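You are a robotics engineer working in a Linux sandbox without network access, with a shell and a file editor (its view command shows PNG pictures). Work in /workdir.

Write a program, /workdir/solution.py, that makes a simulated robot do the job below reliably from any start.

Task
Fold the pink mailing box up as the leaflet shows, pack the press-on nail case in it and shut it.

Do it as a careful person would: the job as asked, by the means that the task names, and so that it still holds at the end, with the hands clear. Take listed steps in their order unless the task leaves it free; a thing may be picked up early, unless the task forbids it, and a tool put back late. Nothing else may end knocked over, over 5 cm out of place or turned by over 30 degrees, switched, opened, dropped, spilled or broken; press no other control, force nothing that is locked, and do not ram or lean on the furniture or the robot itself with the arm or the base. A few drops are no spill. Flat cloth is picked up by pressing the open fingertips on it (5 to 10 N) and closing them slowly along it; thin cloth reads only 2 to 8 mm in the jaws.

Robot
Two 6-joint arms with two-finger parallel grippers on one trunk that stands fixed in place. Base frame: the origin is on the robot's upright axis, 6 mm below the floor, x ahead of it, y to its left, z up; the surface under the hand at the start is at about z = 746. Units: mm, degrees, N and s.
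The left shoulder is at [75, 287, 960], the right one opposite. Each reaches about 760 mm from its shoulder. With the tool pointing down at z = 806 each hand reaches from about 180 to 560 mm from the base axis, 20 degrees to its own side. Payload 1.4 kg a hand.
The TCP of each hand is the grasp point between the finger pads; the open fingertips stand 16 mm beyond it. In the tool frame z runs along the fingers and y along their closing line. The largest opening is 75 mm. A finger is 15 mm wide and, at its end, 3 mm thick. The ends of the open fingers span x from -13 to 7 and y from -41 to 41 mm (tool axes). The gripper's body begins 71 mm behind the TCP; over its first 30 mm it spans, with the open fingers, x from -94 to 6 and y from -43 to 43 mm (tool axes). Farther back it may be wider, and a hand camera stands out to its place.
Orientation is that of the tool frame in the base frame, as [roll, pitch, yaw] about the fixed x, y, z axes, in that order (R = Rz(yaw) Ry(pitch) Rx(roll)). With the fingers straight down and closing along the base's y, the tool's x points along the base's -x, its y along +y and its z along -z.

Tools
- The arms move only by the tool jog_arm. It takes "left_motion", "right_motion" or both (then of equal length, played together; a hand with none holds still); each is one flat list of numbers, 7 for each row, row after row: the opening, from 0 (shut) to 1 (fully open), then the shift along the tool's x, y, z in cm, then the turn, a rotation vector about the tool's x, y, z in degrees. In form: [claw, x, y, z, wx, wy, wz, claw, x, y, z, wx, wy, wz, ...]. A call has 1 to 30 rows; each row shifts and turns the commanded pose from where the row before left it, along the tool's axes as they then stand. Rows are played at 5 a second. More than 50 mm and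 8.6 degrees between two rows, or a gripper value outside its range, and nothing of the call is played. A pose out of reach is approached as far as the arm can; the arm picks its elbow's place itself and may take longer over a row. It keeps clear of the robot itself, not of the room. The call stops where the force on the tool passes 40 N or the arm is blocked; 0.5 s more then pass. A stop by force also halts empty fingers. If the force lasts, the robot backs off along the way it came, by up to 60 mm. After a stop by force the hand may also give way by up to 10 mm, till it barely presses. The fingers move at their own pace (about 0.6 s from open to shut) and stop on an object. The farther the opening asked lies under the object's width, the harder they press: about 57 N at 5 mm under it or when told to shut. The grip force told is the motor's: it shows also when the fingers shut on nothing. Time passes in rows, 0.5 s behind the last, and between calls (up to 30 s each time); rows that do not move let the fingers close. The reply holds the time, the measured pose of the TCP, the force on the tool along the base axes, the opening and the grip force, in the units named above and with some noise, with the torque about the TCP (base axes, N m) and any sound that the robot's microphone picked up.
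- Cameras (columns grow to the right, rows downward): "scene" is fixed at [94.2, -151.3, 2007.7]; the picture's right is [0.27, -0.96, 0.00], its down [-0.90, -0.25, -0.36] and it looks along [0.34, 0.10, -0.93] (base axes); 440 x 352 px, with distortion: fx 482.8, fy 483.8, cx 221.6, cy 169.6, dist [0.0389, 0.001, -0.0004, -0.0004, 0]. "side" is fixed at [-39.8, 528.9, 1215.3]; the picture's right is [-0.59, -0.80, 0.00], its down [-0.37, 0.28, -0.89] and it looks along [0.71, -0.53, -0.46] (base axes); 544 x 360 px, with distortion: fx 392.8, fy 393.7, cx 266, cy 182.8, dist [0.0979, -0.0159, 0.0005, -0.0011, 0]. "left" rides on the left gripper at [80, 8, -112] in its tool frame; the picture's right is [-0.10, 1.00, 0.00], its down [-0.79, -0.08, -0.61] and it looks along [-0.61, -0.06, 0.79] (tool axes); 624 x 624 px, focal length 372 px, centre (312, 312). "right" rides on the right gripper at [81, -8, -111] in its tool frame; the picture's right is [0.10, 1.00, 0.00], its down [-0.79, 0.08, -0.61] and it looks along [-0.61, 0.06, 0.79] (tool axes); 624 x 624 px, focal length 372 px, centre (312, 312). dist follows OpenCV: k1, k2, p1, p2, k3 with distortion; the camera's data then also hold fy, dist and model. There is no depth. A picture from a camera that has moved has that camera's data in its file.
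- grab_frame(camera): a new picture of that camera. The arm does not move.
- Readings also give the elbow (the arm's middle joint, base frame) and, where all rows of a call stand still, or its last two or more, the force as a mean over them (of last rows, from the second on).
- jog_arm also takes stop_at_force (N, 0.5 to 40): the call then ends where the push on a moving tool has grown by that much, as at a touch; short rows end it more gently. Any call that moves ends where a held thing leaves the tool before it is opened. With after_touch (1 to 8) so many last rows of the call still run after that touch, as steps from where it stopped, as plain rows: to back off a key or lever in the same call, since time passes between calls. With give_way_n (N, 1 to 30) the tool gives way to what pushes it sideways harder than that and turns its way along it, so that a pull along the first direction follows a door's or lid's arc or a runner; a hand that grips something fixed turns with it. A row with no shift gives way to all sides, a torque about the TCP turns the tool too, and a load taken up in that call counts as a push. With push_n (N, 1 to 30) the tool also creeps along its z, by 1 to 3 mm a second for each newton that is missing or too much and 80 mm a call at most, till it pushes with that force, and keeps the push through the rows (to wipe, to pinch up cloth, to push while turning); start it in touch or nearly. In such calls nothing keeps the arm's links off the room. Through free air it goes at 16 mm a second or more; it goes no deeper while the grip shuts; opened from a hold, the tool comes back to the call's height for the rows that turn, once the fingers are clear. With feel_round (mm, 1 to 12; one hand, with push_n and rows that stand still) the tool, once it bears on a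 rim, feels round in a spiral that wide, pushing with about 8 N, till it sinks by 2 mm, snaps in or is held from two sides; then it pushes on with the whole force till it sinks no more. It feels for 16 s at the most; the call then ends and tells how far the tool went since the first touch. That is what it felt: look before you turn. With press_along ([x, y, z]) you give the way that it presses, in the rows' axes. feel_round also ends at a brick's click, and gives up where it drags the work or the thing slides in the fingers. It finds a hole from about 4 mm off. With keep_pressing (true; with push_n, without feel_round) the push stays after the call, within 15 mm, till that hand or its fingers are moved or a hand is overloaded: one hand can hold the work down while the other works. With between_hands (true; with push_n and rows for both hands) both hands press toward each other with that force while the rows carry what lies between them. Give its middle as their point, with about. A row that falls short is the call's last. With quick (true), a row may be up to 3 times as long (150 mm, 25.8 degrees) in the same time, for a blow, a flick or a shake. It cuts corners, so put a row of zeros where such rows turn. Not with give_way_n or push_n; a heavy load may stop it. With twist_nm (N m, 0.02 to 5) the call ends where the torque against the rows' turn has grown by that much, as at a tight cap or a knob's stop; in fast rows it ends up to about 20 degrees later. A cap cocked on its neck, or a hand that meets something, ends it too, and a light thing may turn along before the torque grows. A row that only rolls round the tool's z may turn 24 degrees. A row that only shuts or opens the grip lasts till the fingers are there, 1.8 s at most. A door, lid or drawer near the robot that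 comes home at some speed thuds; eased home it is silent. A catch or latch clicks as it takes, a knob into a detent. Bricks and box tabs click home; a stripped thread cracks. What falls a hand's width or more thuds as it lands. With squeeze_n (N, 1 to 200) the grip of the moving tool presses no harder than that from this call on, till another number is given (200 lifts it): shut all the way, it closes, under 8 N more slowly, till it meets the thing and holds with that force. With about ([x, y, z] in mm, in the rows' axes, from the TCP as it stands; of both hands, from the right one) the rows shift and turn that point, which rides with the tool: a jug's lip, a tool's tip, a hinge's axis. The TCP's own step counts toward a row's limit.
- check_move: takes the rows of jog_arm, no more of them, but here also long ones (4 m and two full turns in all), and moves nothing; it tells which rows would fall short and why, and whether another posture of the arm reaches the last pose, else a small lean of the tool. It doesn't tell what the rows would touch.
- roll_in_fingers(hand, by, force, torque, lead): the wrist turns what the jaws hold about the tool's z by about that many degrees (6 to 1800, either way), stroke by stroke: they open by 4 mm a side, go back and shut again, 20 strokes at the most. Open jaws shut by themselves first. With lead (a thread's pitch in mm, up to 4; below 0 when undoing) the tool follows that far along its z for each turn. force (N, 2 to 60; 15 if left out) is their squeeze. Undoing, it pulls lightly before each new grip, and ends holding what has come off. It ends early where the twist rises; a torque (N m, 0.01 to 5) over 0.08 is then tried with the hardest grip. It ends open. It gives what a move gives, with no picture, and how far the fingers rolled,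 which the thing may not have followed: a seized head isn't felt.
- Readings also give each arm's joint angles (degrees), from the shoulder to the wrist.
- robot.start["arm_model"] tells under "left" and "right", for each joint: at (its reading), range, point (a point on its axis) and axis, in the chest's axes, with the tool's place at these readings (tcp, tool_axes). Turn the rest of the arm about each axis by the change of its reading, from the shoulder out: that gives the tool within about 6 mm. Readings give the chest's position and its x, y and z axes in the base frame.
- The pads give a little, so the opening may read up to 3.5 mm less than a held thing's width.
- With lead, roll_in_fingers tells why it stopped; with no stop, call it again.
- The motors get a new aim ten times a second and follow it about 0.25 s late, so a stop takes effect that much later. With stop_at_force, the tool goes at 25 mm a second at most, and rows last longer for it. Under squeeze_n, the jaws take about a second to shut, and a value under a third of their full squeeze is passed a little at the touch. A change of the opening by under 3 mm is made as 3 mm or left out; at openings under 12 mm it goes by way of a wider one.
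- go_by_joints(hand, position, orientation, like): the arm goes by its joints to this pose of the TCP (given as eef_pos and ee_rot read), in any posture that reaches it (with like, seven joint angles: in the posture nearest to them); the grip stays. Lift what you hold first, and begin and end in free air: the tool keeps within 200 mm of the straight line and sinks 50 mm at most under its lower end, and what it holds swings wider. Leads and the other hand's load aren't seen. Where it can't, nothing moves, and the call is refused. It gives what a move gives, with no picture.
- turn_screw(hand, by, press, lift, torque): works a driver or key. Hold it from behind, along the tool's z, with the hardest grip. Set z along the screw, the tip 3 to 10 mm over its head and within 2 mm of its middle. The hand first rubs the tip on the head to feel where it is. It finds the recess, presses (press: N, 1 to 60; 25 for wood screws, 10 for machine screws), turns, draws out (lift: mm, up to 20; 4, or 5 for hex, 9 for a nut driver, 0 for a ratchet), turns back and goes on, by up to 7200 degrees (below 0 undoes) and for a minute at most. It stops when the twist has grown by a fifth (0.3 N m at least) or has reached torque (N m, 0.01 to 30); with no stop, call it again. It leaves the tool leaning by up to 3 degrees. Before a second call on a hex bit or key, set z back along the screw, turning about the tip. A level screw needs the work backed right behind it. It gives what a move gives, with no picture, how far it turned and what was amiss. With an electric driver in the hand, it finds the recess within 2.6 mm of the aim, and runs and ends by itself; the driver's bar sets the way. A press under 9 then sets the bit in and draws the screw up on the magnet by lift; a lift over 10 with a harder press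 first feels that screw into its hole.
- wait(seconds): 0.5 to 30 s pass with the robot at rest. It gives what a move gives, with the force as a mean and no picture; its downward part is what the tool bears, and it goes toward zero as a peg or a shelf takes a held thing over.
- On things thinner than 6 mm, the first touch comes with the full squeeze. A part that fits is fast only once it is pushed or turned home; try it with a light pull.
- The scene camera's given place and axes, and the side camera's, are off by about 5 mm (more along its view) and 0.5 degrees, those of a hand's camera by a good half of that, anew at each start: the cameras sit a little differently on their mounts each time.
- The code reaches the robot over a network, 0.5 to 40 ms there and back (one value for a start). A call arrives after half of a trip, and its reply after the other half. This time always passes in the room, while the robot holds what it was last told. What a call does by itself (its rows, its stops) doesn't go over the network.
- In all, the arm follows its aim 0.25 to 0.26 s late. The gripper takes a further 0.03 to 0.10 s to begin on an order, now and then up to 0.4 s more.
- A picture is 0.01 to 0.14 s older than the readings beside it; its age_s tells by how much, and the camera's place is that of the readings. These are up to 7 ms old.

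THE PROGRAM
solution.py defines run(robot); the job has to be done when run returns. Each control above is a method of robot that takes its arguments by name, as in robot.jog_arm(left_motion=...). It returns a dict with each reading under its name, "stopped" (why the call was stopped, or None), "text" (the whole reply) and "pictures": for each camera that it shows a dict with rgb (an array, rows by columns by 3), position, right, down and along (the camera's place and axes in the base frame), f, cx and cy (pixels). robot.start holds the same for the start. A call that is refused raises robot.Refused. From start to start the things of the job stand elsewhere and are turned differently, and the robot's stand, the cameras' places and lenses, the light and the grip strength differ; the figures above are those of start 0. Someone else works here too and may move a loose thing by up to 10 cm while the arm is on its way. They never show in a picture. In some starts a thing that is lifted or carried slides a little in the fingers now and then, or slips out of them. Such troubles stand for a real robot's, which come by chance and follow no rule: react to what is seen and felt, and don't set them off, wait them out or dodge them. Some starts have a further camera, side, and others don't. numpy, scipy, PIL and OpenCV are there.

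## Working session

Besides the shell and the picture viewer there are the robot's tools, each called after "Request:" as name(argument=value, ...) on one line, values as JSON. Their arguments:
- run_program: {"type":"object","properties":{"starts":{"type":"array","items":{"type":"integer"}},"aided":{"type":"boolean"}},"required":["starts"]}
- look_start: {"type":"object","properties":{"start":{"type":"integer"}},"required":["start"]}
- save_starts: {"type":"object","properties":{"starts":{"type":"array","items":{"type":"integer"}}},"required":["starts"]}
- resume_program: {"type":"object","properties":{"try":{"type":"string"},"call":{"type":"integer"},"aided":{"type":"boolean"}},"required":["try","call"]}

Start 0 reads:
time_s: 0.0
left_eef_pos: [256.6, 97.6, 1000.3]
left_ee_rot: [179.8, 0.5, 179.9]
left_wrist_force: [0.3, 1.4, -0.5]
left_torque: [-0.02, 0.01, -0.03]
left_gripper_width: 74.9
left_gripper_force: 0.0
left_joint angles: [40.3, 9.1, 0.0, 90.0, 80.6, 90.4, 40.3]
left_elbow: [107.0, 259.8, 1220.9]
right_eef_pos: [338.9, -199.9, 958.9]
right_ee_rot: [179.5, 0.0, -180.0]
right_wrist_force: [0.4, 0.1, 0.0]
right_torque: [0.01, 0.01, -0.01]
right_gripper_width: 74.9
right_gripper_force: 0.1
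right_joint angles: [17.0, 14.5, 0.0, 93.0, 72.4, 89.5, 17.0]
right_elbow: [142.0, -275.0, 1215.9]
chest position: [-0.1, 0.1, 960.0]
chest axes: [[1.0, 0.0, 0.0], [0.0, 1.0, 0.0], [0.0, 0.0, 1.0]]
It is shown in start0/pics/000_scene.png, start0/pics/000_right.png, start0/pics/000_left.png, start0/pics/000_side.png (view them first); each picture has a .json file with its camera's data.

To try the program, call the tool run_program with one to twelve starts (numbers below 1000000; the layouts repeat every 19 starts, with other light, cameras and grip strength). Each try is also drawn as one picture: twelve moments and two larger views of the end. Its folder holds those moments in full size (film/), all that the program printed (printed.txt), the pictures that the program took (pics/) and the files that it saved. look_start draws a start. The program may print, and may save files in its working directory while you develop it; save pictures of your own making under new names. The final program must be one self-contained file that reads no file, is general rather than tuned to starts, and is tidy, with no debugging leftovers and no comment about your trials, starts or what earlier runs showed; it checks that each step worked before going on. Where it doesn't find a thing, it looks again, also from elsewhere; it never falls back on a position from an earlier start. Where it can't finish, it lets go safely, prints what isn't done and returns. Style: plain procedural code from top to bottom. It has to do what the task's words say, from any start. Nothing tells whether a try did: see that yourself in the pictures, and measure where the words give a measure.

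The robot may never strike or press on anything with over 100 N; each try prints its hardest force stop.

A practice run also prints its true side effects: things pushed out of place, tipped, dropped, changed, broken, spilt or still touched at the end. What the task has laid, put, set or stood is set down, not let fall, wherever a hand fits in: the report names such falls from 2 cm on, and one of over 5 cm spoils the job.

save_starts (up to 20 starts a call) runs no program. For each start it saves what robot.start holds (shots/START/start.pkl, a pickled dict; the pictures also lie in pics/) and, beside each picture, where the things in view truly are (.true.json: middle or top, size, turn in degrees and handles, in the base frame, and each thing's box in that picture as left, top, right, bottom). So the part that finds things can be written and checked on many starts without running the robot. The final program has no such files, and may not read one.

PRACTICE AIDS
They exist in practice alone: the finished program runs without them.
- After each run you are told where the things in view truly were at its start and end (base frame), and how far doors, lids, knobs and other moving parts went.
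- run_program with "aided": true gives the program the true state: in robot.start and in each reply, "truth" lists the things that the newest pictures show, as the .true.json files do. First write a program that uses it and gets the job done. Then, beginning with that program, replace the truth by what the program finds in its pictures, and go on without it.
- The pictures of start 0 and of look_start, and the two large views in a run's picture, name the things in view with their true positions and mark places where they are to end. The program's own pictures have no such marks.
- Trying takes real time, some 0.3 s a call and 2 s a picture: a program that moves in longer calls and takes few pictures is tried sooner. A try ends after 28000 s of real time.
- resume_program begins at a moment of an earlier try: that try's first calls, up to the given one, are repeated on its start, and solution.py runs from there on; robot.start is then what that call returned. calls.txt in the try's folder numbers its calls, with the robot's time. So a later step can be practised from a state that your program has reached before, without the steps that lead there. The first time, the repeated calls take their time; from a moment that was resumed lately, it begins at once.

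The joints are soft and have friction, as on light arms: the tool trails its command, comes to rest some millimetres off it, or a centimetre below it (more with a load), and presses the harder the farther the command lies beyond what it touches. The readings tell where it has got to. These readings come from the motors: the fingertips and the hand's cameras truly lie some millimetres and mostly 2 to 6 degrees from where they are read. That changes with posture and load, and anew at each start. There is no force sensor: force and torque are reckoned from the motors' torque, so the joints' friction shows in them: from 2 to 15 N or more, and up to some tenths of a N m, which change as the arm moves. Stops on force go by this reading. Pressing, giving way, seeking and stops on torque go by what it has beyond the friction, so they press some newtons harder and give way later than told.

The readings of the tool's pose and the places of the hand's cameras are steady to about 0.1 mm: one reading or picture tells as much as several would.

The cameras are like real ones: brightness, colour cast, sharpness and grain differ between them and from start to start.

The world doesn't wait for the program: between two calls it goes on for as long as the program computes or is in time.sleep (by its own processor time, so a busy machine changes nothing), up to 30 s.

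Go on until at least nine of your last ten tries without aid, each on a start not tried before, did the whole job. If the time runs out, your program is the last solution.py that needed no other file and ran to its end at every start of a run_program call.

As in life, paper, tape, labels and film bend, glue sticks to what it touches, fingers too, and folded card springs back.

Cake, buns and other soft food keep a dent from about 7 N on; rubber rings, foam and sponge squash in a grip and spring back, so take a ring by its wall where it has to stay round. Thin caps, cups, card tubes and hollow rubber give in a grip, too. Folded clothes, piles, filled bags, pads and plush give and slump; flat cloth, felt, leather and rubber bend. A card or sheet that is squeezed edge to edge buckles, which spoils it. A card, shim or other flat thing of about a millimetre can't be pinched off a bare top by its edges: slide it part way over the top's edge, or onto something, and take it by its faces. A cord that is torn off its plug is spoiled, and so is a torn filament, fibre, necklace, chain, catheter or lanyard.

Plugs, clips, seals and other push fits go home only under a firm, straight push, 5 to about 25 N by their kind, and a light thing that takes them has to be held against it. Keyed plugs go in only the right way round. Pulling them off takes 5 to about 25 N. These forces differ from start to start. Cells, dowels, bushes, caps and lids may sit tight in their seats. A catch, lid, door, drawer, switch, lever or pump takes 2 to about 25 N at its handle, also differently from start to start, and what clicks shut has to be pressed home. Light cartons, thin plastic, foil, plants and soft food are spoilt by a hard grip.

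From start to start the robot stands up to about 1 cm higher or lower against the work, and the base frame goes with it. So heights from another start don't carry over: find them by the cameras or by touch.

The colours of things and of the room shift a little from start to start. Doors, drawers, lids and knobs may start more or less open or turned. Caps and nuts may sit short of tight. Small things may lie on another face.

```bash
cd /workdir; ls -laR . | head -50; for f in start0/pics/*.json; do echo $f; cat $f; echo; done; nproc; free -g
```

```text
.:
total 16
drwxr-xr-x  4 agent agent 4096 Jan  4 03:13 .
drwxr-xr-x 22 root  root  4096 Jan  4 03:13 ..
drwxr-xr-x  2 agent agent 4096 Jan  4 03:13 pics
drwxr-xr-x  3 agent agent 4096 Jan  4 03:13 start0

./pics:
total 8
drwxr-xr-x 2 agent agent 4096 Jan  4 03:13 .
drwxr-xr-x 4 agent agent 4096 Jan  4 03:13 ..

./start0:
total 12
drwxr-xr-x 3 agent agent 4096 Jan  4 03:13 .
drwxr-xr-x 4 agent agent 4096 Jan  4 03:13 ..
drwxr-xr-x 2 agent agent 4096 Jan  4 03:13 pics

./start0/pics:
total 1576
drwxr-xr-x 2 agent agent   4096 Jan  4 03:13 .
drwxr-xr-x 3 agent agent   4096 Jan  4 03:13 ..
-rw-r--r-- 1 agent agent    194 Jan  1  1970 000_left.json
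-rw-r--r-- 1 agent agent 538487 Jan  1  1970 000_left.png
-rw-r--r-- 1 agent agent    196 Jan  1  1970 000_right.json
-rw-r--r-- 1 agent agent 515589 Jan  1  1970 000_right.png
-rw-r--r-- 1 agent agent    270 Jan  1  1970 000_scene.json
-rw-r--r-- 1 agent agent 271685 Jan  1  1970 000_scene.png
-rw-r--r-- 1 agent agent    276 Jan  1  1970 000_side.json
-rw-r--r-- 1 agent agent 257318 Jan  1  1970 000_side.png
start0/pics/000_left.json
{"position": [175.2, 105.8, 1111.7], "right": [0.0977, 0.9952, 0.003], "down": [0.7821, -0.0786, 0.6183], "along": [0.6156, -0.058, -0.786], "f": 372.5, "cx": 312.0, "cy": 312.0, "age_s": 0.032}
start0/pics/000_right.json
{"position": [257.3, -208.5, 1069.3], "right": [-0.0985, 0.9951, 0.0079], "down": [0.7872, 0.073, 0.6123], "along": [0.6087, 0.0666, -0.7906], "f": 372.5, "cx": 312.0, "cy": 312.0, "age_s": 0.053}
start0/pics/000_scene.json
{"position": [94.2, -151.3, 2007.7], "right": [0.2694, -0.963, 0.0], "down": [-0.9, -0.2518, -0.3558], "along": [0.3427, 0.0959, -0.9345], "f": 482.8, "cx": 221.6, "cy": 169.6, "fy": 483.8, "dist": [0.0389, 0.001, -0.0004, -0.0004, 0], "model": "radial", "age_s": 0.115}
start0/pics/000_side.json
{"position": [-39.8, 528.9, 1215.3], "right": [-0.5941, -0.8044, 0.0], "down": [-0.3736, 0.2759, -0.8856], "along": [0.7124, -0.5261, -0.4645], "f": 392.8, "cx": 266.0, "cy": 182.8, "fy": 393.7, "dist": [0.0979, -0.0159, 0.0005, -0.0011, 0], "model": "radial", "age_s": 0.066}
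2
               total        used        free      shared  buff/cache   available
Mem:               3           0           3           0           0           3
Swap:              0           0           0
```

View /workdir/start0/pics/000_scene.png

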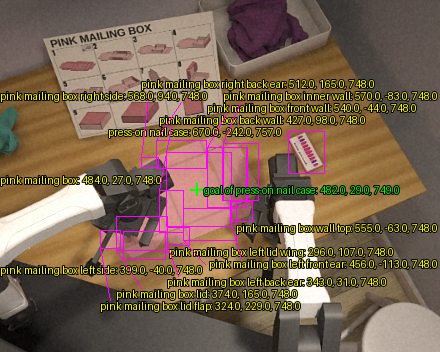

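View /workdir/start0/pics/000_right.png

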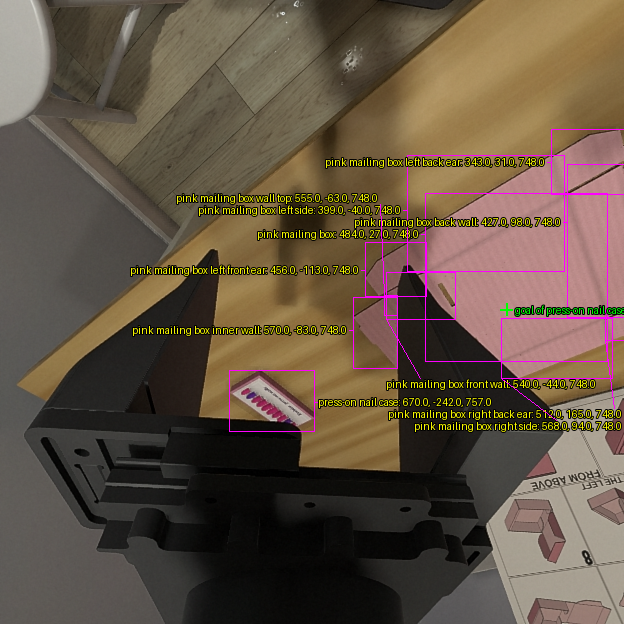

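View /workdir/start0/pics/000_left.png

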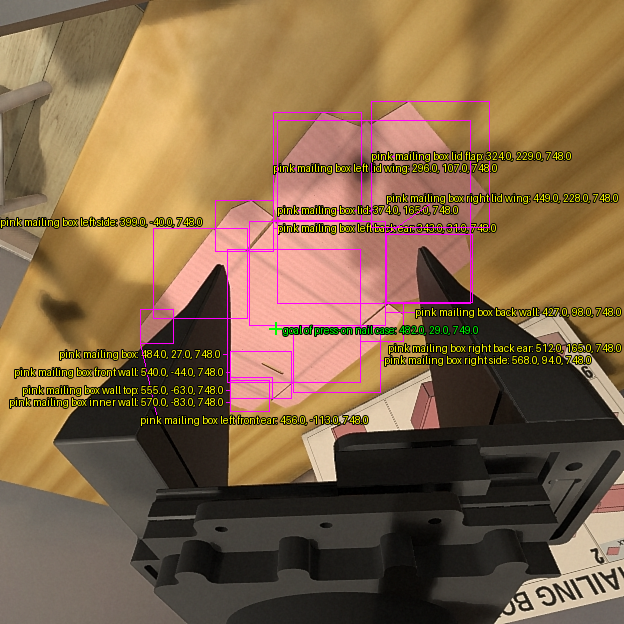

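View /workdir/start0/pics/000_side.png

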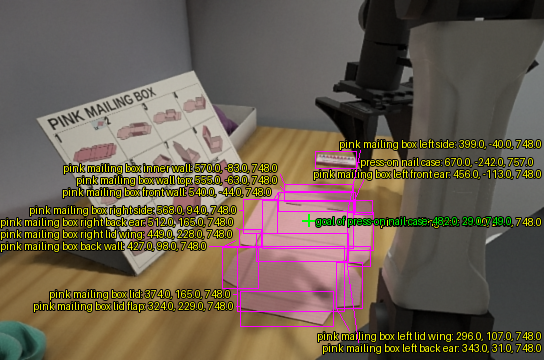

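Request:
save_starts(starts=[0,1,2,3,4,5,6,7,8,9,10,11,12,13,14,15,16,17,18])

```text
shots/0: start.pkl, pics/000_scene.true.json, pics/000_right.true.json, pics/000_left.true.json, pics/000_side.true.json
shots/1: start.pkl, pics/000_scene.true.json, pics/000_right.true.json, pics/000_left.true.json, pics/000_side.true.json
shots/2: start.pkl, pics/000_scene.true.json, pics/000_right.true.json, pics/000_left.true.json, pics/000_side.true.json
shots/3: start.pkl, pics/000_scene.true.json, pics/000_right.true.json, pics/000_left.true.json, pics/000_side.true.json
shots/4: start.pkl, pics/000_scene.true.json, pics/000_right.true.json, pics/000_left.true.json, pics/000_side.true.json
shots/5: start.pkl, pics/000_scene.true.json, pics/000_right.true.json, pics/000_left.true.json, pics/000_side.true.json
shots/6: start.pkl, pics/000_scene.true.json, pics/000_right.true.json, pics/000_left.true.json, pics/000_side.true.json
shots/7: start.pkl, pics/000_scene.true.json, pics/000_right.true.json, pics/000_left.true.json, pics/000_side.true.json
shots/8: start.pkl, pics/000_scene.true.json, pics/000_right.true.json, pics/000_left.true.json, pics/000_side.true.json
shots/9: start.pkl, pics/000_scene.true.json, pics/000_right.true.json, pics/000_left.true.json, pics/000_side.true.json
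shots/10: start.pkl, pics/000_scene.true.json, pics/000_right.true.json, pics/000_left.true.json, pics/000_side.true.json
shots/11: start.pkl, pics/000_scene.true.json, pics/000_right.true.json, pics/000_left.true.json, pics/000_side.true.json
shots/12: start.pkl, pics/000_scene.true.json, pics/000_right.true.json, pics/000_left.true.json, pics/000_side.true.json
shots/13: start.pkl, pics/000_scene.true.json, pics/000_right.true.json, pics/000_left.true.json, pics/000_side.true.json
shots/14: start.pkl, pics/000_scene.true.json, pics/000_right.true.json, pics/000_left.true.json, pics/000_side.true.json
shots/15: start.pkl, pics/000_scene.true.json, pics/000_right.true.json, pics/000_left.true.json, pics/000_side.true.json
shots/16: start.pkl, pics/000_scene.true.json, pics/000_right.true.json, pics/000_left.true.json, pics/000_side.true.json
shots/17: start.pkl, pics/000_scene.true.json, pics/000_right.true.json, pics/000_left.true.json, pics/000_side.true.json
shots/18: start.pkl, pics/000_scene.true.json, pics/000_right.true.json, pics/000_left.true.json, pics/000_side.true.json
```

```bash
cd /workdir; ls shots/0 shots/0/pics; cat shots/0/pics/000_scene.true.json; python3 -c "
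import pickle
d=pickle.load(open('shots/0/start.pkl','rb'))
for k,v in d.items():
    if k=='pictures':
        for c,p in v.items(): print(c,{a:(b if a!='rgb' else b.shape) for a,b in p.items()})
    else: print(k,v)
"; python3 -V; python3 -c "import cv2,scipy,numpy;print(cv2.__version__,scipy.__version__,numpy.__version__)"; pip list 2>/dev/null
```

```text
shots/0:
pics
start.pkl

shots/0/pics:
000_left.json
000_left.png
000_left.true.json
000_right.json
000_right.png
000_right.true.json
000_scene.json
000_scene.png
000_scene.true.json
000_side.json
000_side.png
000_side.true.json
{"time_s": 0.0, "things": [{"name": "pink mailing box", "centre": [484.0, 27.0, 748.0], "size": [173.0, 138.0, 3.0], "yaw": 38.0, "tilt": 0, "foot_top_z": [746.0, 749.0], "box": [166, 152, 231, 226]}, {"name": "press-on nail case", "centre": [670.0, -242.0, 757.0], "size": [112.0, 54.0, 22.0], "yaw": -140.0, "tilt": 0, "foot_top_z": [746.0, 768.0], "box": [288, 131, 324, 173]}, {"name": "pink mailing box inside", "top": [482.0, 29.0, 749.0], "size": [146.0, 101.0], "yaw": 38.0}, {"name": "pink mailing box left lid wing", "centre": [296.0, 107.0, 748.0], "handles": [[281.0, 108.0, 748.0]], "moves": "turns", "axis": [-0.62, 0.78, 0.0], "pivot": [310.0, 115.0, 748.0], "now": 0.0, "shut_open": [90.0, 0.0], "box": [123, 231, 165, 259]}, {"name": "pink mailing box left front ear", "centre": [456.0, -113.0, 748.0], "handles": [[476.0, -123.0, 748.0]], "moves": "turns", "axis": [-0.78, -0.62, 0.0], "pivot": [439.0, -92.0, 748.0], "now": -0.0, "shut_open": [90.0, 0.0], "box": [230, 201, 252, 221]}, {"name": "pink mailing box left side", "centre": [399.0, -40.0, 748.0], "moves": "turns", "axis": [-0.62, 0.78, 0.0], "pivot": [416.0, -26.0, 748.0], "now": 0.0, "shut_open": [90.0, 0.0], "box": [183, 208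, 236, 240]}, {"name": "pink mailing box left back ear", "centre": [343.0, 31.0, 748.0], "handles": [[339.0, 51.0, 748.0]], "moves": "turns", "axis": [0.78, 0.62, 0.0], "pivot": [357.0, 11.0, 748.0], "now": 0.0, "shut_open": [90.0, 0.0], "box": [167, 227, 189, 245]}, {"name": "pink mailing box lid", "centre": [374.0, 165.0, 748.0], "moves": "turns", "axis": [0.78, 0.62, 0.0], "pivot": [414.0, 115.0, 748.0], "now": 0.0, "shut_open": [90.0, 0.0], "box": [116, 216, 167, 250]}, {"name": "pink mailing box lid flap", "centre": [324.0, 229.0, 748.0], "handles": [[318.0, 237.0, 748.0]], "moves": "turns", "axis": [0.78, 0.62, 0.0], "pivot": [335.0, 216.0, 748.0], "now": 0.0, "shut_open": [90.0, 0.0], "box": [100, 230, 120, 248]}, {"name": "pink mailing box back wall", "centre": [427.0, 98.0, 748.0], "moves": "turns", "axis": [0.78, 0.62, 0.0], "pivot": [441.0, 81.0, 748.0], "now": -0.0, "shut_open": [90.0, 0.0], "box": [159, 190, 183, 232]}, {"name": "pink mailing box front wall", "centre": [540.0, -44.0, 748.0], "moves": "turns", "axis": [-0.78, -0.62, 0.0], "pivot": [526.0, -27.0, 748.0], "now": -0.0, "shut_open": [90.0, 0.0], "box": [207, 147, 246, 207]}, {"name": "pink mailing box wall top", "centre": [555.0, -63.0, 748.0], "moves": "turns", "axis": [-0.78, -0.62, 0.0], "pivot": [553.0, -61.0, 748.0], "now": -0.0, "shut_open": [90.0, 0.0], "box": [222, 147, 247, 200]}, {"name": "pink mailing box inner wall", "centre": [570.0, -83.0, 748.0], "handles": [[579.0, -93.0, 748.0]], "moves": "turns", "axis": [-0.78, -0.62, 0.0], "pivot": [557.0, -66.0, 748.0], "now": 0.0, "shut_open": [90.0, 0.0], "box": [223, 143, 258, 200]}, {"name": "pink mailing box right lid wing", "centre": [449.0, 228.0, 748.0], "handles": [[452.0, 243.0, 748.0]], "moves": "turns", "axis": [0.62, -0.78, 0.0],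 "pivot": [438.0, 216.0, 748.0], "now": 0.0, "shut_open": [90.0, 0.0]}, {"name": "pink mailing box right back ear", "centre": [512.0, 165.0, 748.0], "handles": [[498.0, 176.0, 748.0]], "moves": "turns", "axis": [0.78, 0.62, 0.0], "pivot": [528.0, 146.0, 748.0], "now": 0.0, "shut_open": [90.0, 0.0], "box": [141, 157, 158, 167]}, {"name": "pink mailing box right side", "centre": [568.0, 94.0, 748.0], "moves": "turns", "axis": [0.62, -0.78, 0.0], "pivot": [551.0, 81.0, 748.0], "now": 0.0, "shut_open": [90.0, 0.0], "box": [156, 140, 206, 168]}]}stopped None
text time_s: 0.0
left_eef_pos: [256.6, 97.6, 1000.3]
left_ee_rot: [179.8, 0.5, 179.9]
left_wrist_force: [0.3, 1.4, -0.5]
left_torque: [-0.02, 0.01, -0.03]
left_gripper_width: 74.9
left_gripper_force: 0.0
left_joint angles: [40.3, 9.1, 0.0, 90.0, 80.6, 90.4, 40.3]
left_elbow: [107.0, 259.8, 1220.9]
right_eef_pos: [338.9, -199.9, 958.9]
right_ee_rot: [179.5, 0.0, -180.0]
right_wrist_force: [0.4, 0.1, 0.0]
right_torque: [0.01, 0.01, -0.01]
right_gripper_width: 74.9
right_gripper_force: 0.1
right_joint angles: [17.0, 14.5, 0.0, 93.0, 72.4, 89.5, 17.0]
right_elbow: [142.0, -275.0, 1215.9]
chest position: [-0.1, 0.1, 960.0]
chest axes: [[1.0, 0.0, 0.0], [0.0, 1.0, 0.0], [0.0, 0.0, 1.0]]
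time_s 0.0
left_eef_pos [256.6, 97.6, 1000.3]
left_ee_rot [179.8, 0.5, 179.9]
left_wrist_force [0.3, 1.4, -0.5]
left_torque [-0.02, 0.01, -0.03]
left_gripper_width 74.9
left_gripper_force 0.0
left_joint angles [40.3, 9.1, 0.0, 90.0, 80.6, 90.4, 40.3]
left_elbow [107.0, 259.8, 1220.9]
right_eef_pos [338.9, -199.9, 958.9]
right_ee_rot [179.5, 0.0, -180.0]
right_wrist_force [0.4, 0.1, 0.0]
right_torque [0.01, 0.01, -0.01]
right_gripper_width 74.9
right_gripper_force 0.1
right_joint angles [17.0, 14.5, 0.0, 93.0, 72.4, 89.5, 17.0]
right_elbow [142.0, -275.0, 1215.9]
chest position [-0.1, 0.1, 960.0]
chest axes [[1.0, 0.0, 0.0], [0.0, 1.0, 0.0], [0.0, 0.0, 1.0]]
scene {'position': array([  94.2, -151.3, 2007.7]), 'right': array([ 0.2694, -0.963 ,  0.    ]), 'down': array([-0.9   , -0.2518, -0.3558]), 'along': array([ 0.3427,  0.0959, -0.9345]), 'f': 482.8, 'cx': 221.6, 'cy': 169.6, 'fy': 483.8, 'dist': array([ 0.0389,  0.001 , -0.0004, -0.0004,  0.    ]), 'model': 'radial', 'age_s': 0.115, 'rgb': (352, 440, 3)}
right {'position': array([ 257.3, -208.5, 1069.3]), 'right': array([-0.0985,  0.9951,  0.0079]), 'down': array([0.7872, 0.073 , 0.6123]), 'along': array([ 0.6087,  0.0666, -0.7906]), 'f': 372.5, 'cx': 312.0, 'cy': 312.0, 'age_s': 0.053, 'rgb': (624, 624, 3)}
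left {'position': array([ 175.2,  105.8, 1111.7]), 'right': array([0.0977, 0.9952, 0.003 ]), 'down': array([ 0.7821, -0.0786,  0.6183]), 'along': array([ 0.6156, -0.058 , -0.786 ]), 'f': 372.5, 'cx': 312.0, 'cy': 312.0, 'age_s': 0.032, 'rgb': (624, 624, 3)}
side {'position': array([ -39.8,  528.9, 1215.3]), 'right': array([-0.5941, -0.8044,  0.    ]), 'down': array([-0.3736,  0.2759, -0.8856]), 'along': array([ 0.7124, -0.5261, -0.4645]), 'f': 392.8, 'cx': 266.0, 'cy': 182.8, 'fy': 393.7, 'dist': array([ 0.0979, -0.0159,  0.0005, -0.0011,  0.    ]), 'model': 'radial', 'age_s': 0.066, 'rgb': (360, 544, 3)}
arm_model {'left': {'at': [40.31, 9.14, 0.0, 89.99, 80.61, 90.43, 40.26], 'range': [[-148.0, 173.0], [-88.0, 118.0], [0.0, 0.0], [2.0, 175.0], [-88.0, 88.0], [2.0, 178.0], [-118.0, 118.0]], 'point': [[60.0, 300.0, -40.9], [75.2, 287.0, 0.0], [75.2, 287.0, 0.0], [107.2, 259.9, 260.7], [298.9, 97.3, 281.0], [329.3, 71.5, 207.2], [299.5, 97.2, 171.7]], 'axis': [[0.0, 0.0, -1.0], [0.6469, 0.7625, 0.0], [0.0, 0.0, 0.0], [0.6469, 0.7625, 0.0], [0.6469, 0.7625, 0.0], [0.7625, -0.6469, 0.0047], [-0.0084, -0.0027, 1.0]], 'slides': [False, False, False, False, False, False, False], 'tcp': [256.6, 97.6, 40.4], 'tool_axes': [[-1.0, 0.0009, -0.0084], [0.0009, 1.0, 0.0027], [0.0084, 0.0027, -1.0]]}, 'right': {'at': [17.0, 14.45, 0.0, 93.04, 72.39, 89.54, 16.99], 'range': [[-148.0, 173.0], [-88.0, 118.0], [0.0, 0.0], [2.0, 175.0], [-88.0, 88.0], [2.0, 178.0], [-118.0, 118.0]], 'point': [[60.0, -300.0, -40.9], [79.1, -294.1, 0.0], [79.1, -294.1, 0.0], [142.1, -274.9, 255.6], [382.8, -201.3, 239.2], [420.8, -189.7, 165.3], [383.0, -201.0, 129.9]], 'axis': [[0.0, 0.0, 1.0], [-0.2924, 0.9563, 0.0], [0.0, 0.0, 0.0], [-0.2924, 0.9563, 0.0], [-0.2924, 0.9563, 0.0], [-0.9563, -0.2924, -0.0021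], [-0.0004, 0.0083, -1.0]], 'slides': [False, False, False, False, False, False, False], 'tcp': [338.9, -199.9, -1.1], 'tool_axes': [[-1.0, -0.0002, 0.0004], [-0.0002, 1.0, 0.0083], [-0.0004, 0.0083, -1.0]]}}
Python 3.13.15
4.12.0 1.16.1 2.3.5
```

```bash
cd /workdir; mkdir -p tmp; python3 -c "
import pickle,cv2,numpy as np
ims=[]
for s in range(19):
    d=pickle.load(open(f'shots/{s}/start.pkl','rb'))
    im=d['pictures']['scene']['rgb'].copy()
    print(s,list(d['pictures']),im.shape,d['pictures']['scene']['position'],d['pictures']['scene']['f'],d['left_eef_pos'],d['right_eef_pos'])
    im=cv2.resize(im,(440,352))
    cv2.putText(im,str(s),(5,25),0,0.9,(255,255,0),2)
    ims.append(im)
ims.append(np.zeros_like(im))
g=np.vstack([np.hstack(ims[i*4:i*4+4]) for i in range(5)])
cv2.imwrite('tmp/all.png',g[...,::-1])
d=pickle.load(open(f'shots/0/start.pkl','rb'))
cv2.imwrite('tmp/s0.png',cv2.resize(d['pictures']['scene']['rgb'],None,fx=3,fy=3,interpolation=cv2.INTER_CUBIC)[...,::-1])
"
python3 - <<E
import json
for s in range(19):
    T={}
    for c in ['scene','side','left','right']:
        try:
            for t in json.load(open(f'/workdir/shots/{s}/pics/000_{c}.true.json'))['things']: T[t['name']]=t
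        except Exception as e: pass
    b=T['pink mailing box'];c=T.get('press-on nail case')
    print(s,b['centre'],b['size'],b['yaw'],T['pink mailing box inside']['size'],'|',c['centre'],c['size'],c['yaw'],c['tilt'],len(T),[n for n in T if not n.startswith('pink')])
E
```

```text
0 ['scene', 'right', 'left', 'side'] (352, 440, 3) [  94.2 -151.3 2007.7] 482.8 [256.6, 97.6, 1000.3] [338.9, -199.9, 958.9]
1 ['scene', 'right', 'left', 'side'] (352, 440, 3) [ 342.1 -143.6 1686.2] 369.2 [307.2, 125.6, 947.8] [309.0, -123.4, 948.0]
2 ['scene', 'right', 'left', 'side'] (352, 440, 3) [ 271.2 -176.4 1813.6] 482.8 [307.9, 248.9, 1028.7] [303.1, -388.0, 949.7]
3 ['scene', 'right', 'left', 'side'] (352, 440, 3) [ 225.7 -257.3 1798.4] 482.8 [336.4, 206.2, 946.3] [276.7, -442.8, 965.2]
4 ['scene', 'right', 'left', 'side'] (352, 440, 3) [ 245.9   66.5 1850.6] 329.7 [307.5, 246.1, 985.5] [298.7, -405.0, 966.7]
5 ['scene', 'right', 'left', 'side'] (352, 440, 3) [ 362.7 -432.4 1804.6] 354.6 [267.9, 49.0, 961.4] [280.6, -571.2, 960.9]
6 ['scene', 'right', 'left', 'side'] (352, 440, 3) [ 330.1 -347.7 1752.6] 430.9 [348.3, 185.8, 951.0] [279.7, -438.2, 1000.9]
7 ['scene', 'right', 'left', 'side'] (352, 440, 3) [ 294.2  -27.2 1813.3] 335.1 [311.5, 115.2, 945.9] [244.3, -489.3, 1014.5]
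8 ['scene', 'right', 'left', 'side'] (352, 440, 3) [ 298.4 -297.9 1760.1] 446.5 [282.8, 179.4, 994.8] [292.8, -412.0, 952.9]
9 ['scene', 'right', 'left', 'side'] (352, 440, 3) [ 142.4   -2.8 1769.8] 343.6 [320.9, 89.6, 943.9] [230.9, -499.8, 967.3]
10 ['scene', 'right', 'left', 'side'] (352, 440, 3) [ 291.4 -433.4 1766.6] 420.9 [258.5, 82.5, 1002.8] [281.9, -569.1, 961.0]
11 ['scene', 'right', 'left', 'side'] (352, 440, 3) [  79.1  -65.7 2043.6] 482.8 [324.8, 225.0, 987.9] [316.7, -100.7, 956.1]
12 ['scene', 'right', 'left', 'side'] (352, 440, 3) [ 270.6  -85.5 1847.7] 359.1 [301.0, 328.7, 952.9] [302.3, -388.3, 950.3]
13 ['scene', 'right', 'left', 'side'] (352, 440, 3) [ 226.6 -200.5 2151.5] 482.8 [341.4, 201.8, 960.6] [272.0, -449.8, 1006.1]
14 ['scene', 'right', 'left', 'side'] (352, 440, 3) [ 112.1  -13.5 2106.7] 482.8 [332.4, 215.7, 960.4] [323.7, -80.5, 961.3]
15 ['scene', 'right', 'left', 'side'] (352, 440, 3) [ 425.4 -286.8 1793. ] 344.6 [333.2, 209.1, 962.3] [285.1, -430.2, 960.9]
16 ['scene', 'right', 'left', 'side'] (352, 440, 3) [ 104.7  -98.7 1746.9] 482.8 [304.8, 137.5, 955.0] [303.5, -136.9, 956.2]
17 ['scene', 'right', 'left', 'side'] (352, 440, 3) [ 441.2 -308.2 1790.4] 442.1 [334.0, 211.4, 981.0] [346.4, -499.1, 951.6]
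18 ['scene', 'right', 'left', 'side'] (352, 440, 3) [ 337.  -260.3 1809. ] 463.6 [328.2, 265.8, 996.8] [382.8, -430.0, 940.4]
0 [484.0, 27.0, 748.0] [173.0, 138.0, 3.0] 38.0 [146.0, 101.0] | [670.0, -242.0, 757.0] [112.0, 54.0, 22.0] -140.0 0 16 ['press-on nail case']
1 [491.0, 52.0, 736.0] [173.0, 138.0, 3.0] 46.0 [146.0, 101.0] | [602.0, -168.0, 746.0] [112.0, 54.0, 22.0] 167.0 0 16 ['press-on nail case']
2 [470.0, 251.0, 740.0] [173.0, 138.0, 3.0] 53.0 [146.0, 101.0] | [680.0, -36.0, 750.0] [112.0, 54.0, 22.0] -99.0 0 16 ['press-on nail case']
3 [477.0, 88.0, 735.0] [173.0, 138.0, 3.0] 48.0 [146.0, 101.0] | [662.0, -75.0, 745.0] [112.0, 54.0, 22.0] 174.0 0 16 ['press-on nail case', 'leaflet']
4 [437.0, 188.0, 737.0] [173.0, 138.0, 3.0] 89.0 [146.0, 101.0] | [662.0, 37.0, 746.0] [112.0, 54.0, 22.0] -99.0 0 16 ['press-on nail case']
5 [499.0, -32.0, 750.0] [173.0, 138.0, 3.0] 17.0 [146.0, 101.0] | [598.0, -318.0, 759.0] [112.0, 54.0, 22.0] 46.0 0 16 ['press-on nail case']
6 [379.0, 116.0, 739.0] [173.0, 138.0, 3.0] -142.0 [146.0, 101.0] | [594.0, -145.0, 748.0] [112.0, 54.0, 22.0] -158.0 0 16 ['press-on nail case', 'leaflet']
7 [517.0, 9.0, 734.0] [173.0, 138.0, 3.0] 48.0 [146.0, 101.0] | [643.0, -288.0, 744.0] [112.0, 54.0, 22.0] -94.0 0 16 ['press-on nail case']
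8 [404.0, 152.0, 746.0] [173.0, 138.0, 3.0] 61.0 [146.0, 101.0] | [563.0, -47.0, 756.0] [112.0, 54.0, 22.0] -124.0 0 16 ['press-on nail case']
9 [426.0, -8.0, 732.0] [173.0, 138.0, 3.0] 30.0 [146.0, 101.0] | [610.0, -260.0, 741.0] [112.0, 54.0, 22.0] 13.0 0 16 ['press-on nail case']
10 [484.0, -33.0, 749.0] [173.0, 138.0, 3.0] 30.0 [146.0, 101.0] | [634.0, -296.0, 759.0] [112.0, 54.0, 22.0] -87.0 0 15 ['press-on nail case']
11 [525.0, 154.0, 745.0] [173.0, 138.0, 3.0] 16.0 [146.0, 101.0] | [633.0, -125.0, 754.0] [112.0, 54.0, 22.0] -11.0 0 16 ['press-on nail case']
12 [442.0, 228.0, 742.0] [173.0, 138.0, 3.0] 76.0 [146.0, 101.0] | [663.0, -12.0, 752.0] [112.0, 54.0, 22.0] -56.0 0 16 ['press-on nail case', 'leaflet']
13 [491.0, 120.0, 749.0] [173.0, 138.0, 3.0] 30.0 [146.0, 101.0] | [615.0, -239.0, 759.0] [112.0, 54.0, 22.0] -152.0 0 16 ['press-on nail case']
14 [461.0, 160.0, 749.0] [173.0, 138.0, 3.0] 53.0 [146.0, 101.0] | [627.0, -75.0, 759.0] [112.0, 54.0, 22.0] -6.0 0 16 ['press-on nail case', 'leaflet']
15 [448.0, 145.0, 751.0] [173.0, 138.0, 3.0] 174.0 [146.0, 101.0] | [606.0, -134.0, 760.0] [112.0, 54.0, 22.0] 26.0 0 16 ['press-on nail case']
16 [347.0, 76.0, 744.0] [173.0, 138.0, 3.0] 40.0 [146.0, 101.0] | [381.0, -203.0, 754.0] [112.0, 54.0, 22.0] 118.0 0 16 ['press-on nail case']
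17 [476.0, 105.0, 739.0] [173.0, 138.0, 3.0] 59.0 [146.0, 101.0] | [604.0, -135.0, 749.0] [112.0, 54.0, 22.0] 54.0 0 16 ['press-on nail case', 'leaflet']
18 [474.0, 229.0, 734.0] [173.0, 138.0, 3.0] 64.0 [146.0, 101.0] | [647.0, -19.0, 743.0] [112.0, 54.0, 22.0] -146.0 0 16 ['press-on nail case']
```

View /workdir/tmp/all.png

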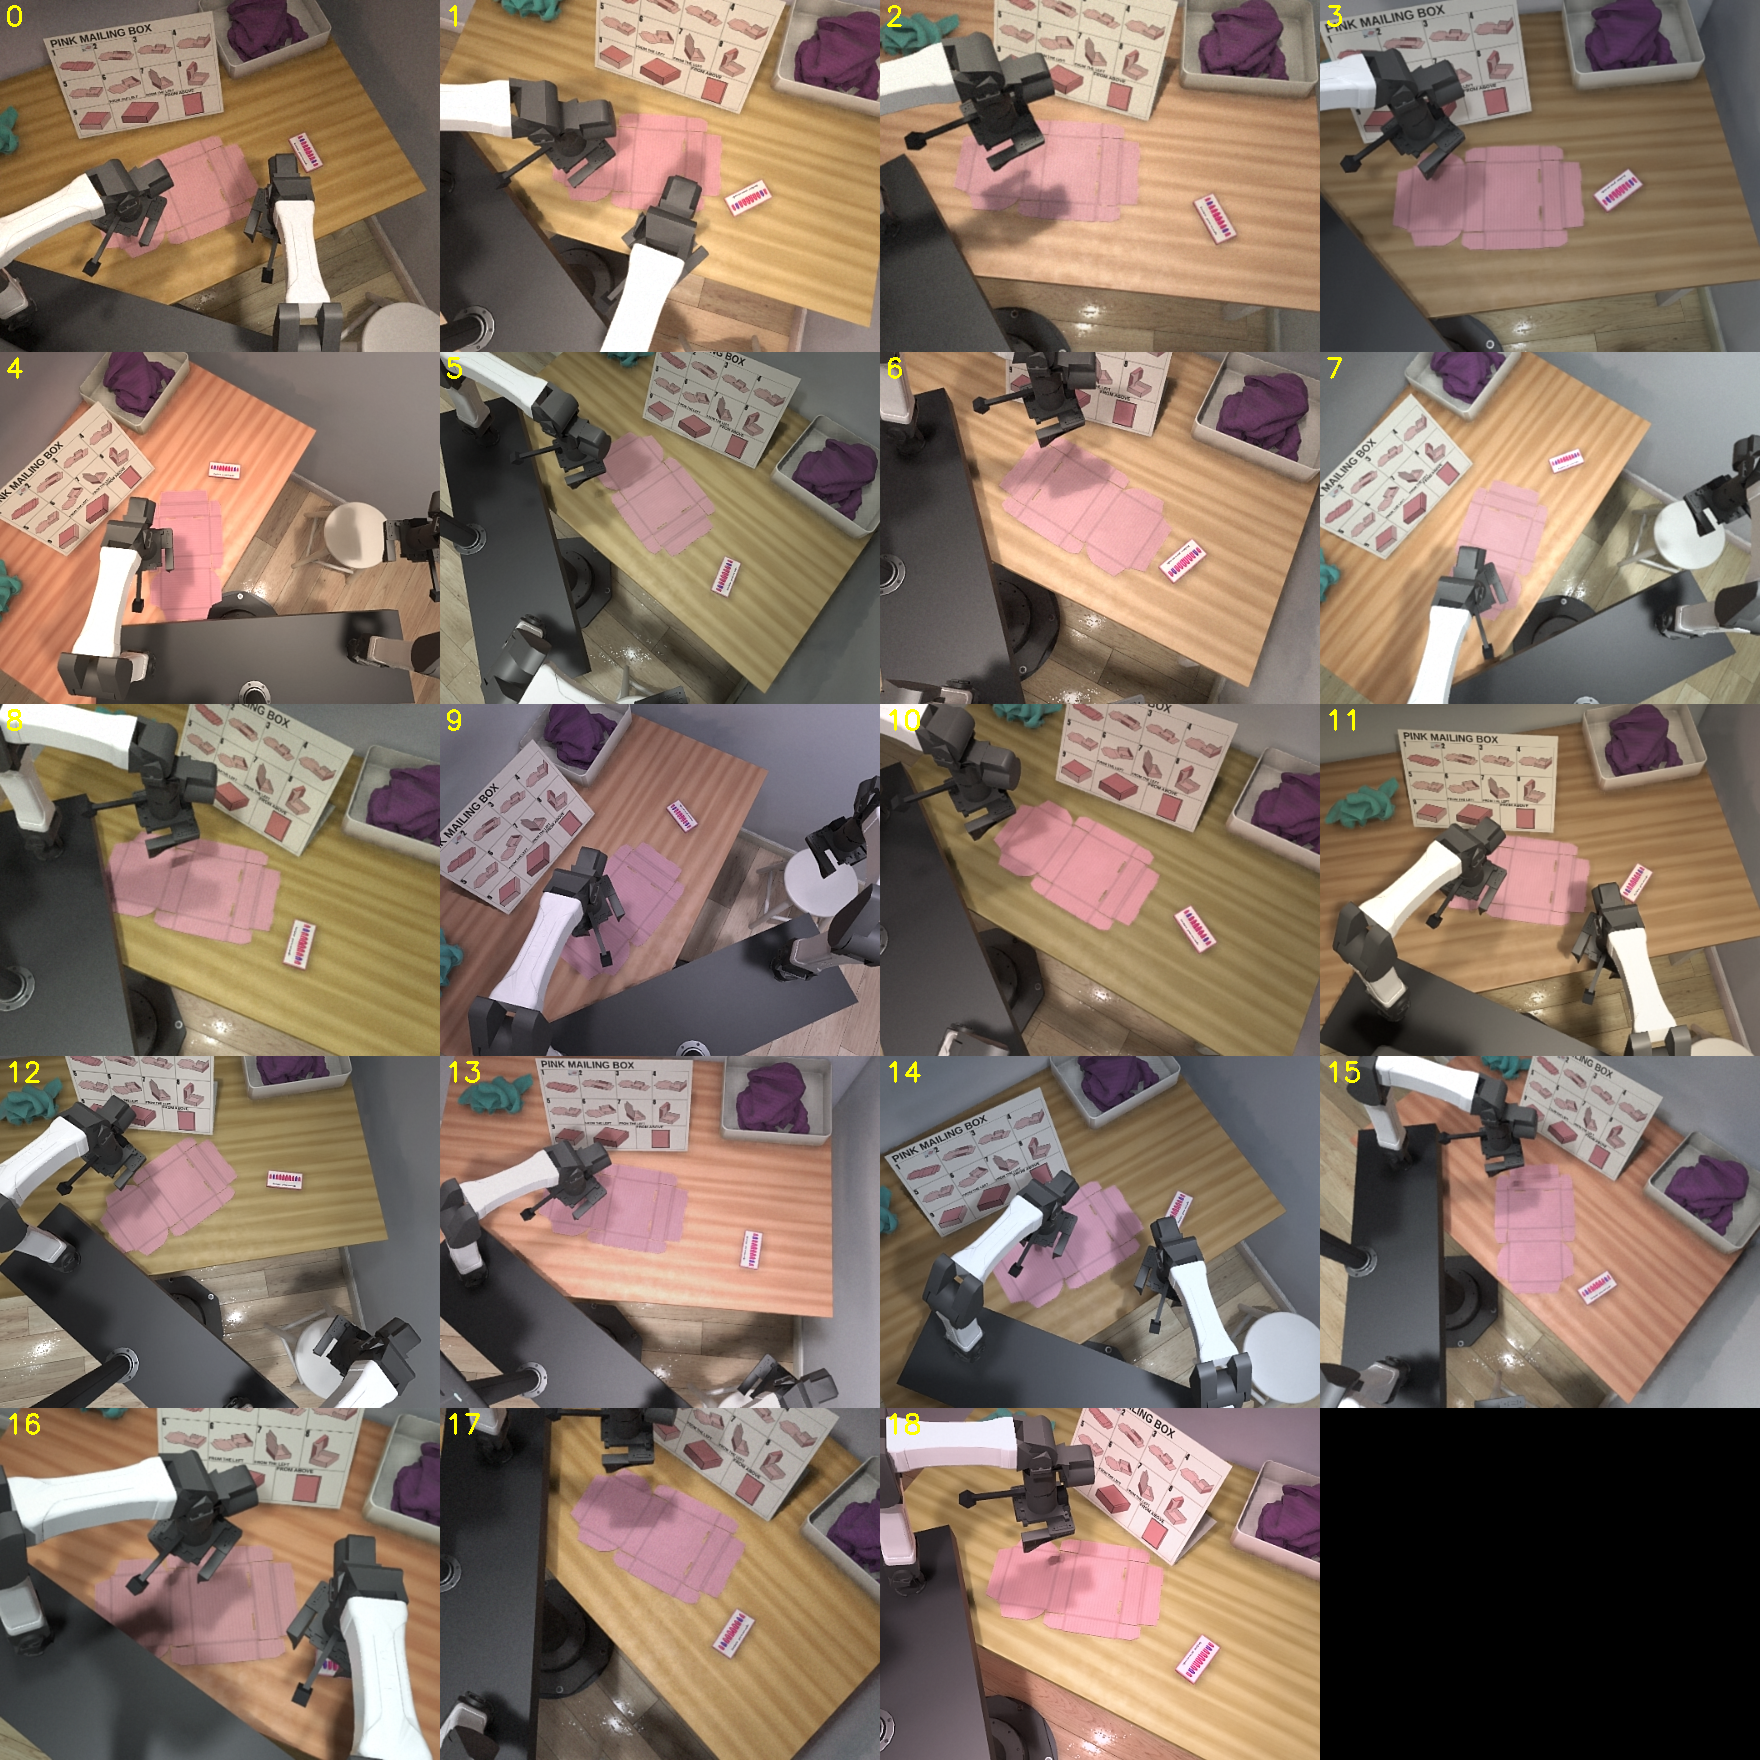

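View /workdir/tmp/s0.png

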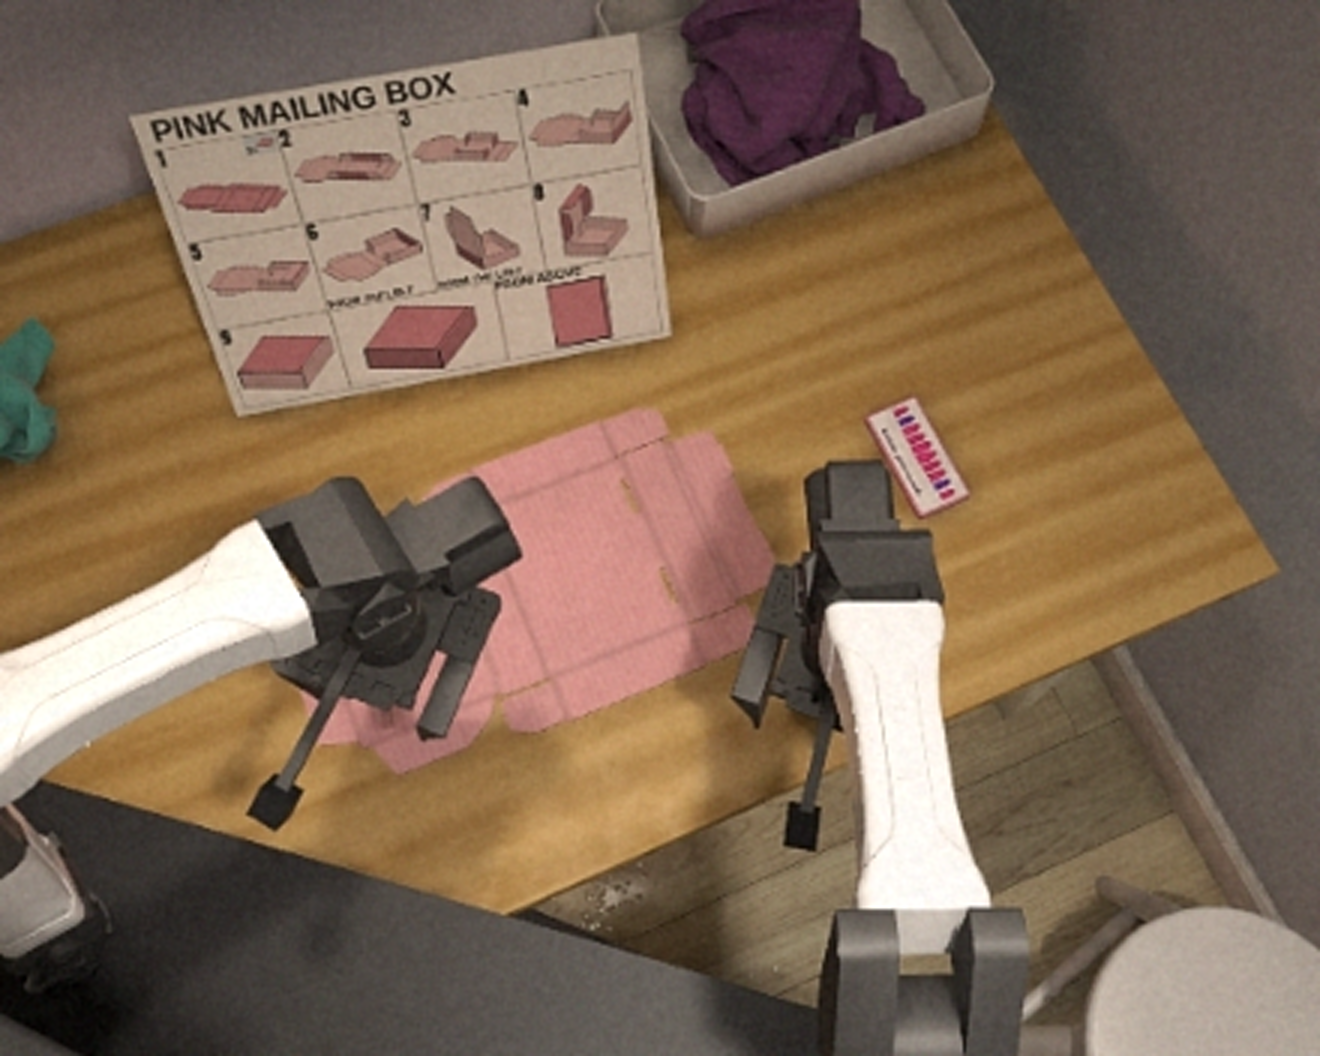

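```bash
cd /workdir; grep -h -o '{"name": "leaflet"[^}]*}' shots/*/pics/*.true.json; python3 -c "
import pickle,cv2,numpy as np
for cam in ['side','left']:
  ims=[]
  for s in range(19):
    d=pickle.load(open(f'shots/{s}/start.pkl','rb'))
    im=d['pictures'][cam]['rgb'].copy()
    im=cv2.resize(im,(440,352) if cam=='side' else (400,400))
    cv2.putText(im,str(s),(5,25),0,0.9,(255,255,0),2)
    ims.append(im)
  ims.append(np.zeros_like(im))
  g=np.vstack([np.hstack(ims[i*5:i*5+5]) for i in range(4)])
  cv2.imwrite(f'tmp/all_{cam}.png',g[...,::-1])
"
```

```text
{"name": "leaflet", "centre": [594.0, 493.0, 874.0], "size": [420.0, 193.0, 265.0], "yaw": -55.0, "tilt": 0, "foot_top_z": [741.0, 1006.0], "box": [286, 232, 624, 624]}
{"name": "leaflet", "centre": [594.0, 493.0, 874.0], "size": [420.0, 193.0, 265.0], "yaw": -55.0, "tilt": 0, "foot_top_z": [741.0, 1006.0]}
{"name": "leaflet", "centre": [594.0, 493.0, 874.0], "size": [420.0, 193.0, 265.0], "yaw": -55.0, "tilt": 0, "foot_top_z": [741.0, 1006.0], "box": [61, -15, 217, 79]}
{"name": "leaflet", "centre": [594.0, 493.0, 874.0], "size": [420.0, 193.0, 265.0], "yaw": -55.0, "tilt": 0, "foot_top_z": [741.0, 1006.0], "box": [-21, 98, 176, 350]}
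{"name": "leaflet", "centre": [526.0, 471.0, 881.0], "size": [420.0, 193.0, 265.0], "yaw": -41.0, "tilt": 0, "foot_top_z": [748.0, 1013.0], "box": [363, 140, 624, 624]}
{"name": "leaflet", "centre": [526.0, 471.0, 881.0], "size": [420.0, 193.0, 265.0], "yaw": -41.0, "tilt": 0, "foot_top_z": [748.0, 1013.0], "box": [559, 382, 624, 506]}
{"name": "leaflet", "centre": [526.0, 471.0, 881.0], "size": [420.0, 193.0, 265.0], "yaw": -41.0, "tilt": 0, "foot_top_z": [748.0, 1013.0], "box": [4, 30, 192, 181]}
{"name": "leaflet", "centre": [526.0, 471.0, 881.0], "size": [420.0, 193.0, 265.0], "yaw": -41.0, "tilt": 0, "foot_top_z": [748.0, 1013.0], "box": [-22, 79, 161, 373]}
{"name": "leaflet", "centre": [620.0, 360.0, 870.0], "size": [420.0, 193.0, 265.0], "yaw": -41.0, "tilt": 0, "foot_top_z": [738.0, 1003.0], "box": [290, 199, 624, 624]}
{"name": "leaflet", "centre": [620.0, 360.0, 870.0], "size": [420.0, 193.0, 265.0], "yaw": -41.0, "tilt": 0, "foot_top_z": [738.0, 1003.0]}
{"name": "leaflet", "centre": [620.0, 360.0, 870.0], "size": [420.0, 193.0, 265.0], "yaw": -41.0, "tilt": 0, "foot_top_z": [738.0, 1003.0], "box": [213, -16, 400, 114]}
{"name": "leaflet", "centre": [620.0, 360.0, 870.0], "size": [420.0, 193.0, 265.0], "yaw": -41.0, "tilt": 0, "foot_top_z": [738.0, 1003.0], "box": [90, 137, 230, 340]}
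{"name": "leaflet", "centre": [535.0, 415.0, 867.0], "size": [420.0, 193.0, 265.0], "yaw": -31.0, "tilt": 0, "foot_top_z": [734.0, 999.0], "box": [345, 92, 624, 624]}
{"name": "leaflet", "centre": [535.0, 415.0, 867.0], "size": [420.0, 193.0, 265.0], "yaw": -31.0, "tilt": 0, "foot_top_z": [734.0, 999.0]}
{"name": "leaflet", "centre": [535.0, 415.0, 867.0], "size": [420.0, 193.0, 265.0], "yaw": -31.0, "tilt": 0, "foot_top_z": [734.0, 999.0], "box": [-4, -12, 212, 144]}
{"name": "leaflet", "centre": [535.0, 415.0, 867.0], "size": [420.0, 193.0, 265.0], "yaw": -31.0, "tilt": 0, "foot_top_z": [734.0, 999.0], "box": [24, 107, 189, 262]}
{"name": "leaflet", "centre": [526.0, 402.0, 870.0], "size": [420.0, 193.0, 265.0], "yaw": -35.0, "tilt": 0, "foot_top_z": [737.0, 1003.0], "box": [331, 80, 624, 624]}
{"name": "leaflet", "centre": [526.0, 402.0, 870.0], "size": [420.0, 193.0, 265.0], "yaw": -35.0, "tilt": 0, "foot_top_z": [737.0, 1003.0]}
{"name": "leaflet", "centre": [526.0, 402.0, 870.0], "size": [420.0, 193.0, 265.0], "yaw": -35.0, "tilt": 0, "foot_top_z": [737.0, 1003.0], "box": [126, -15, 296, 85]}
{"name": "leaflet", "centre": [526.0, 402.0, 870.0], "size": [420.0, 193.0, 265.0], "yaw": -35.0, "tilt": 0, "foot_top_z": [737.0, 1003.0], "box": [131, 146, 220, 234]}
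```

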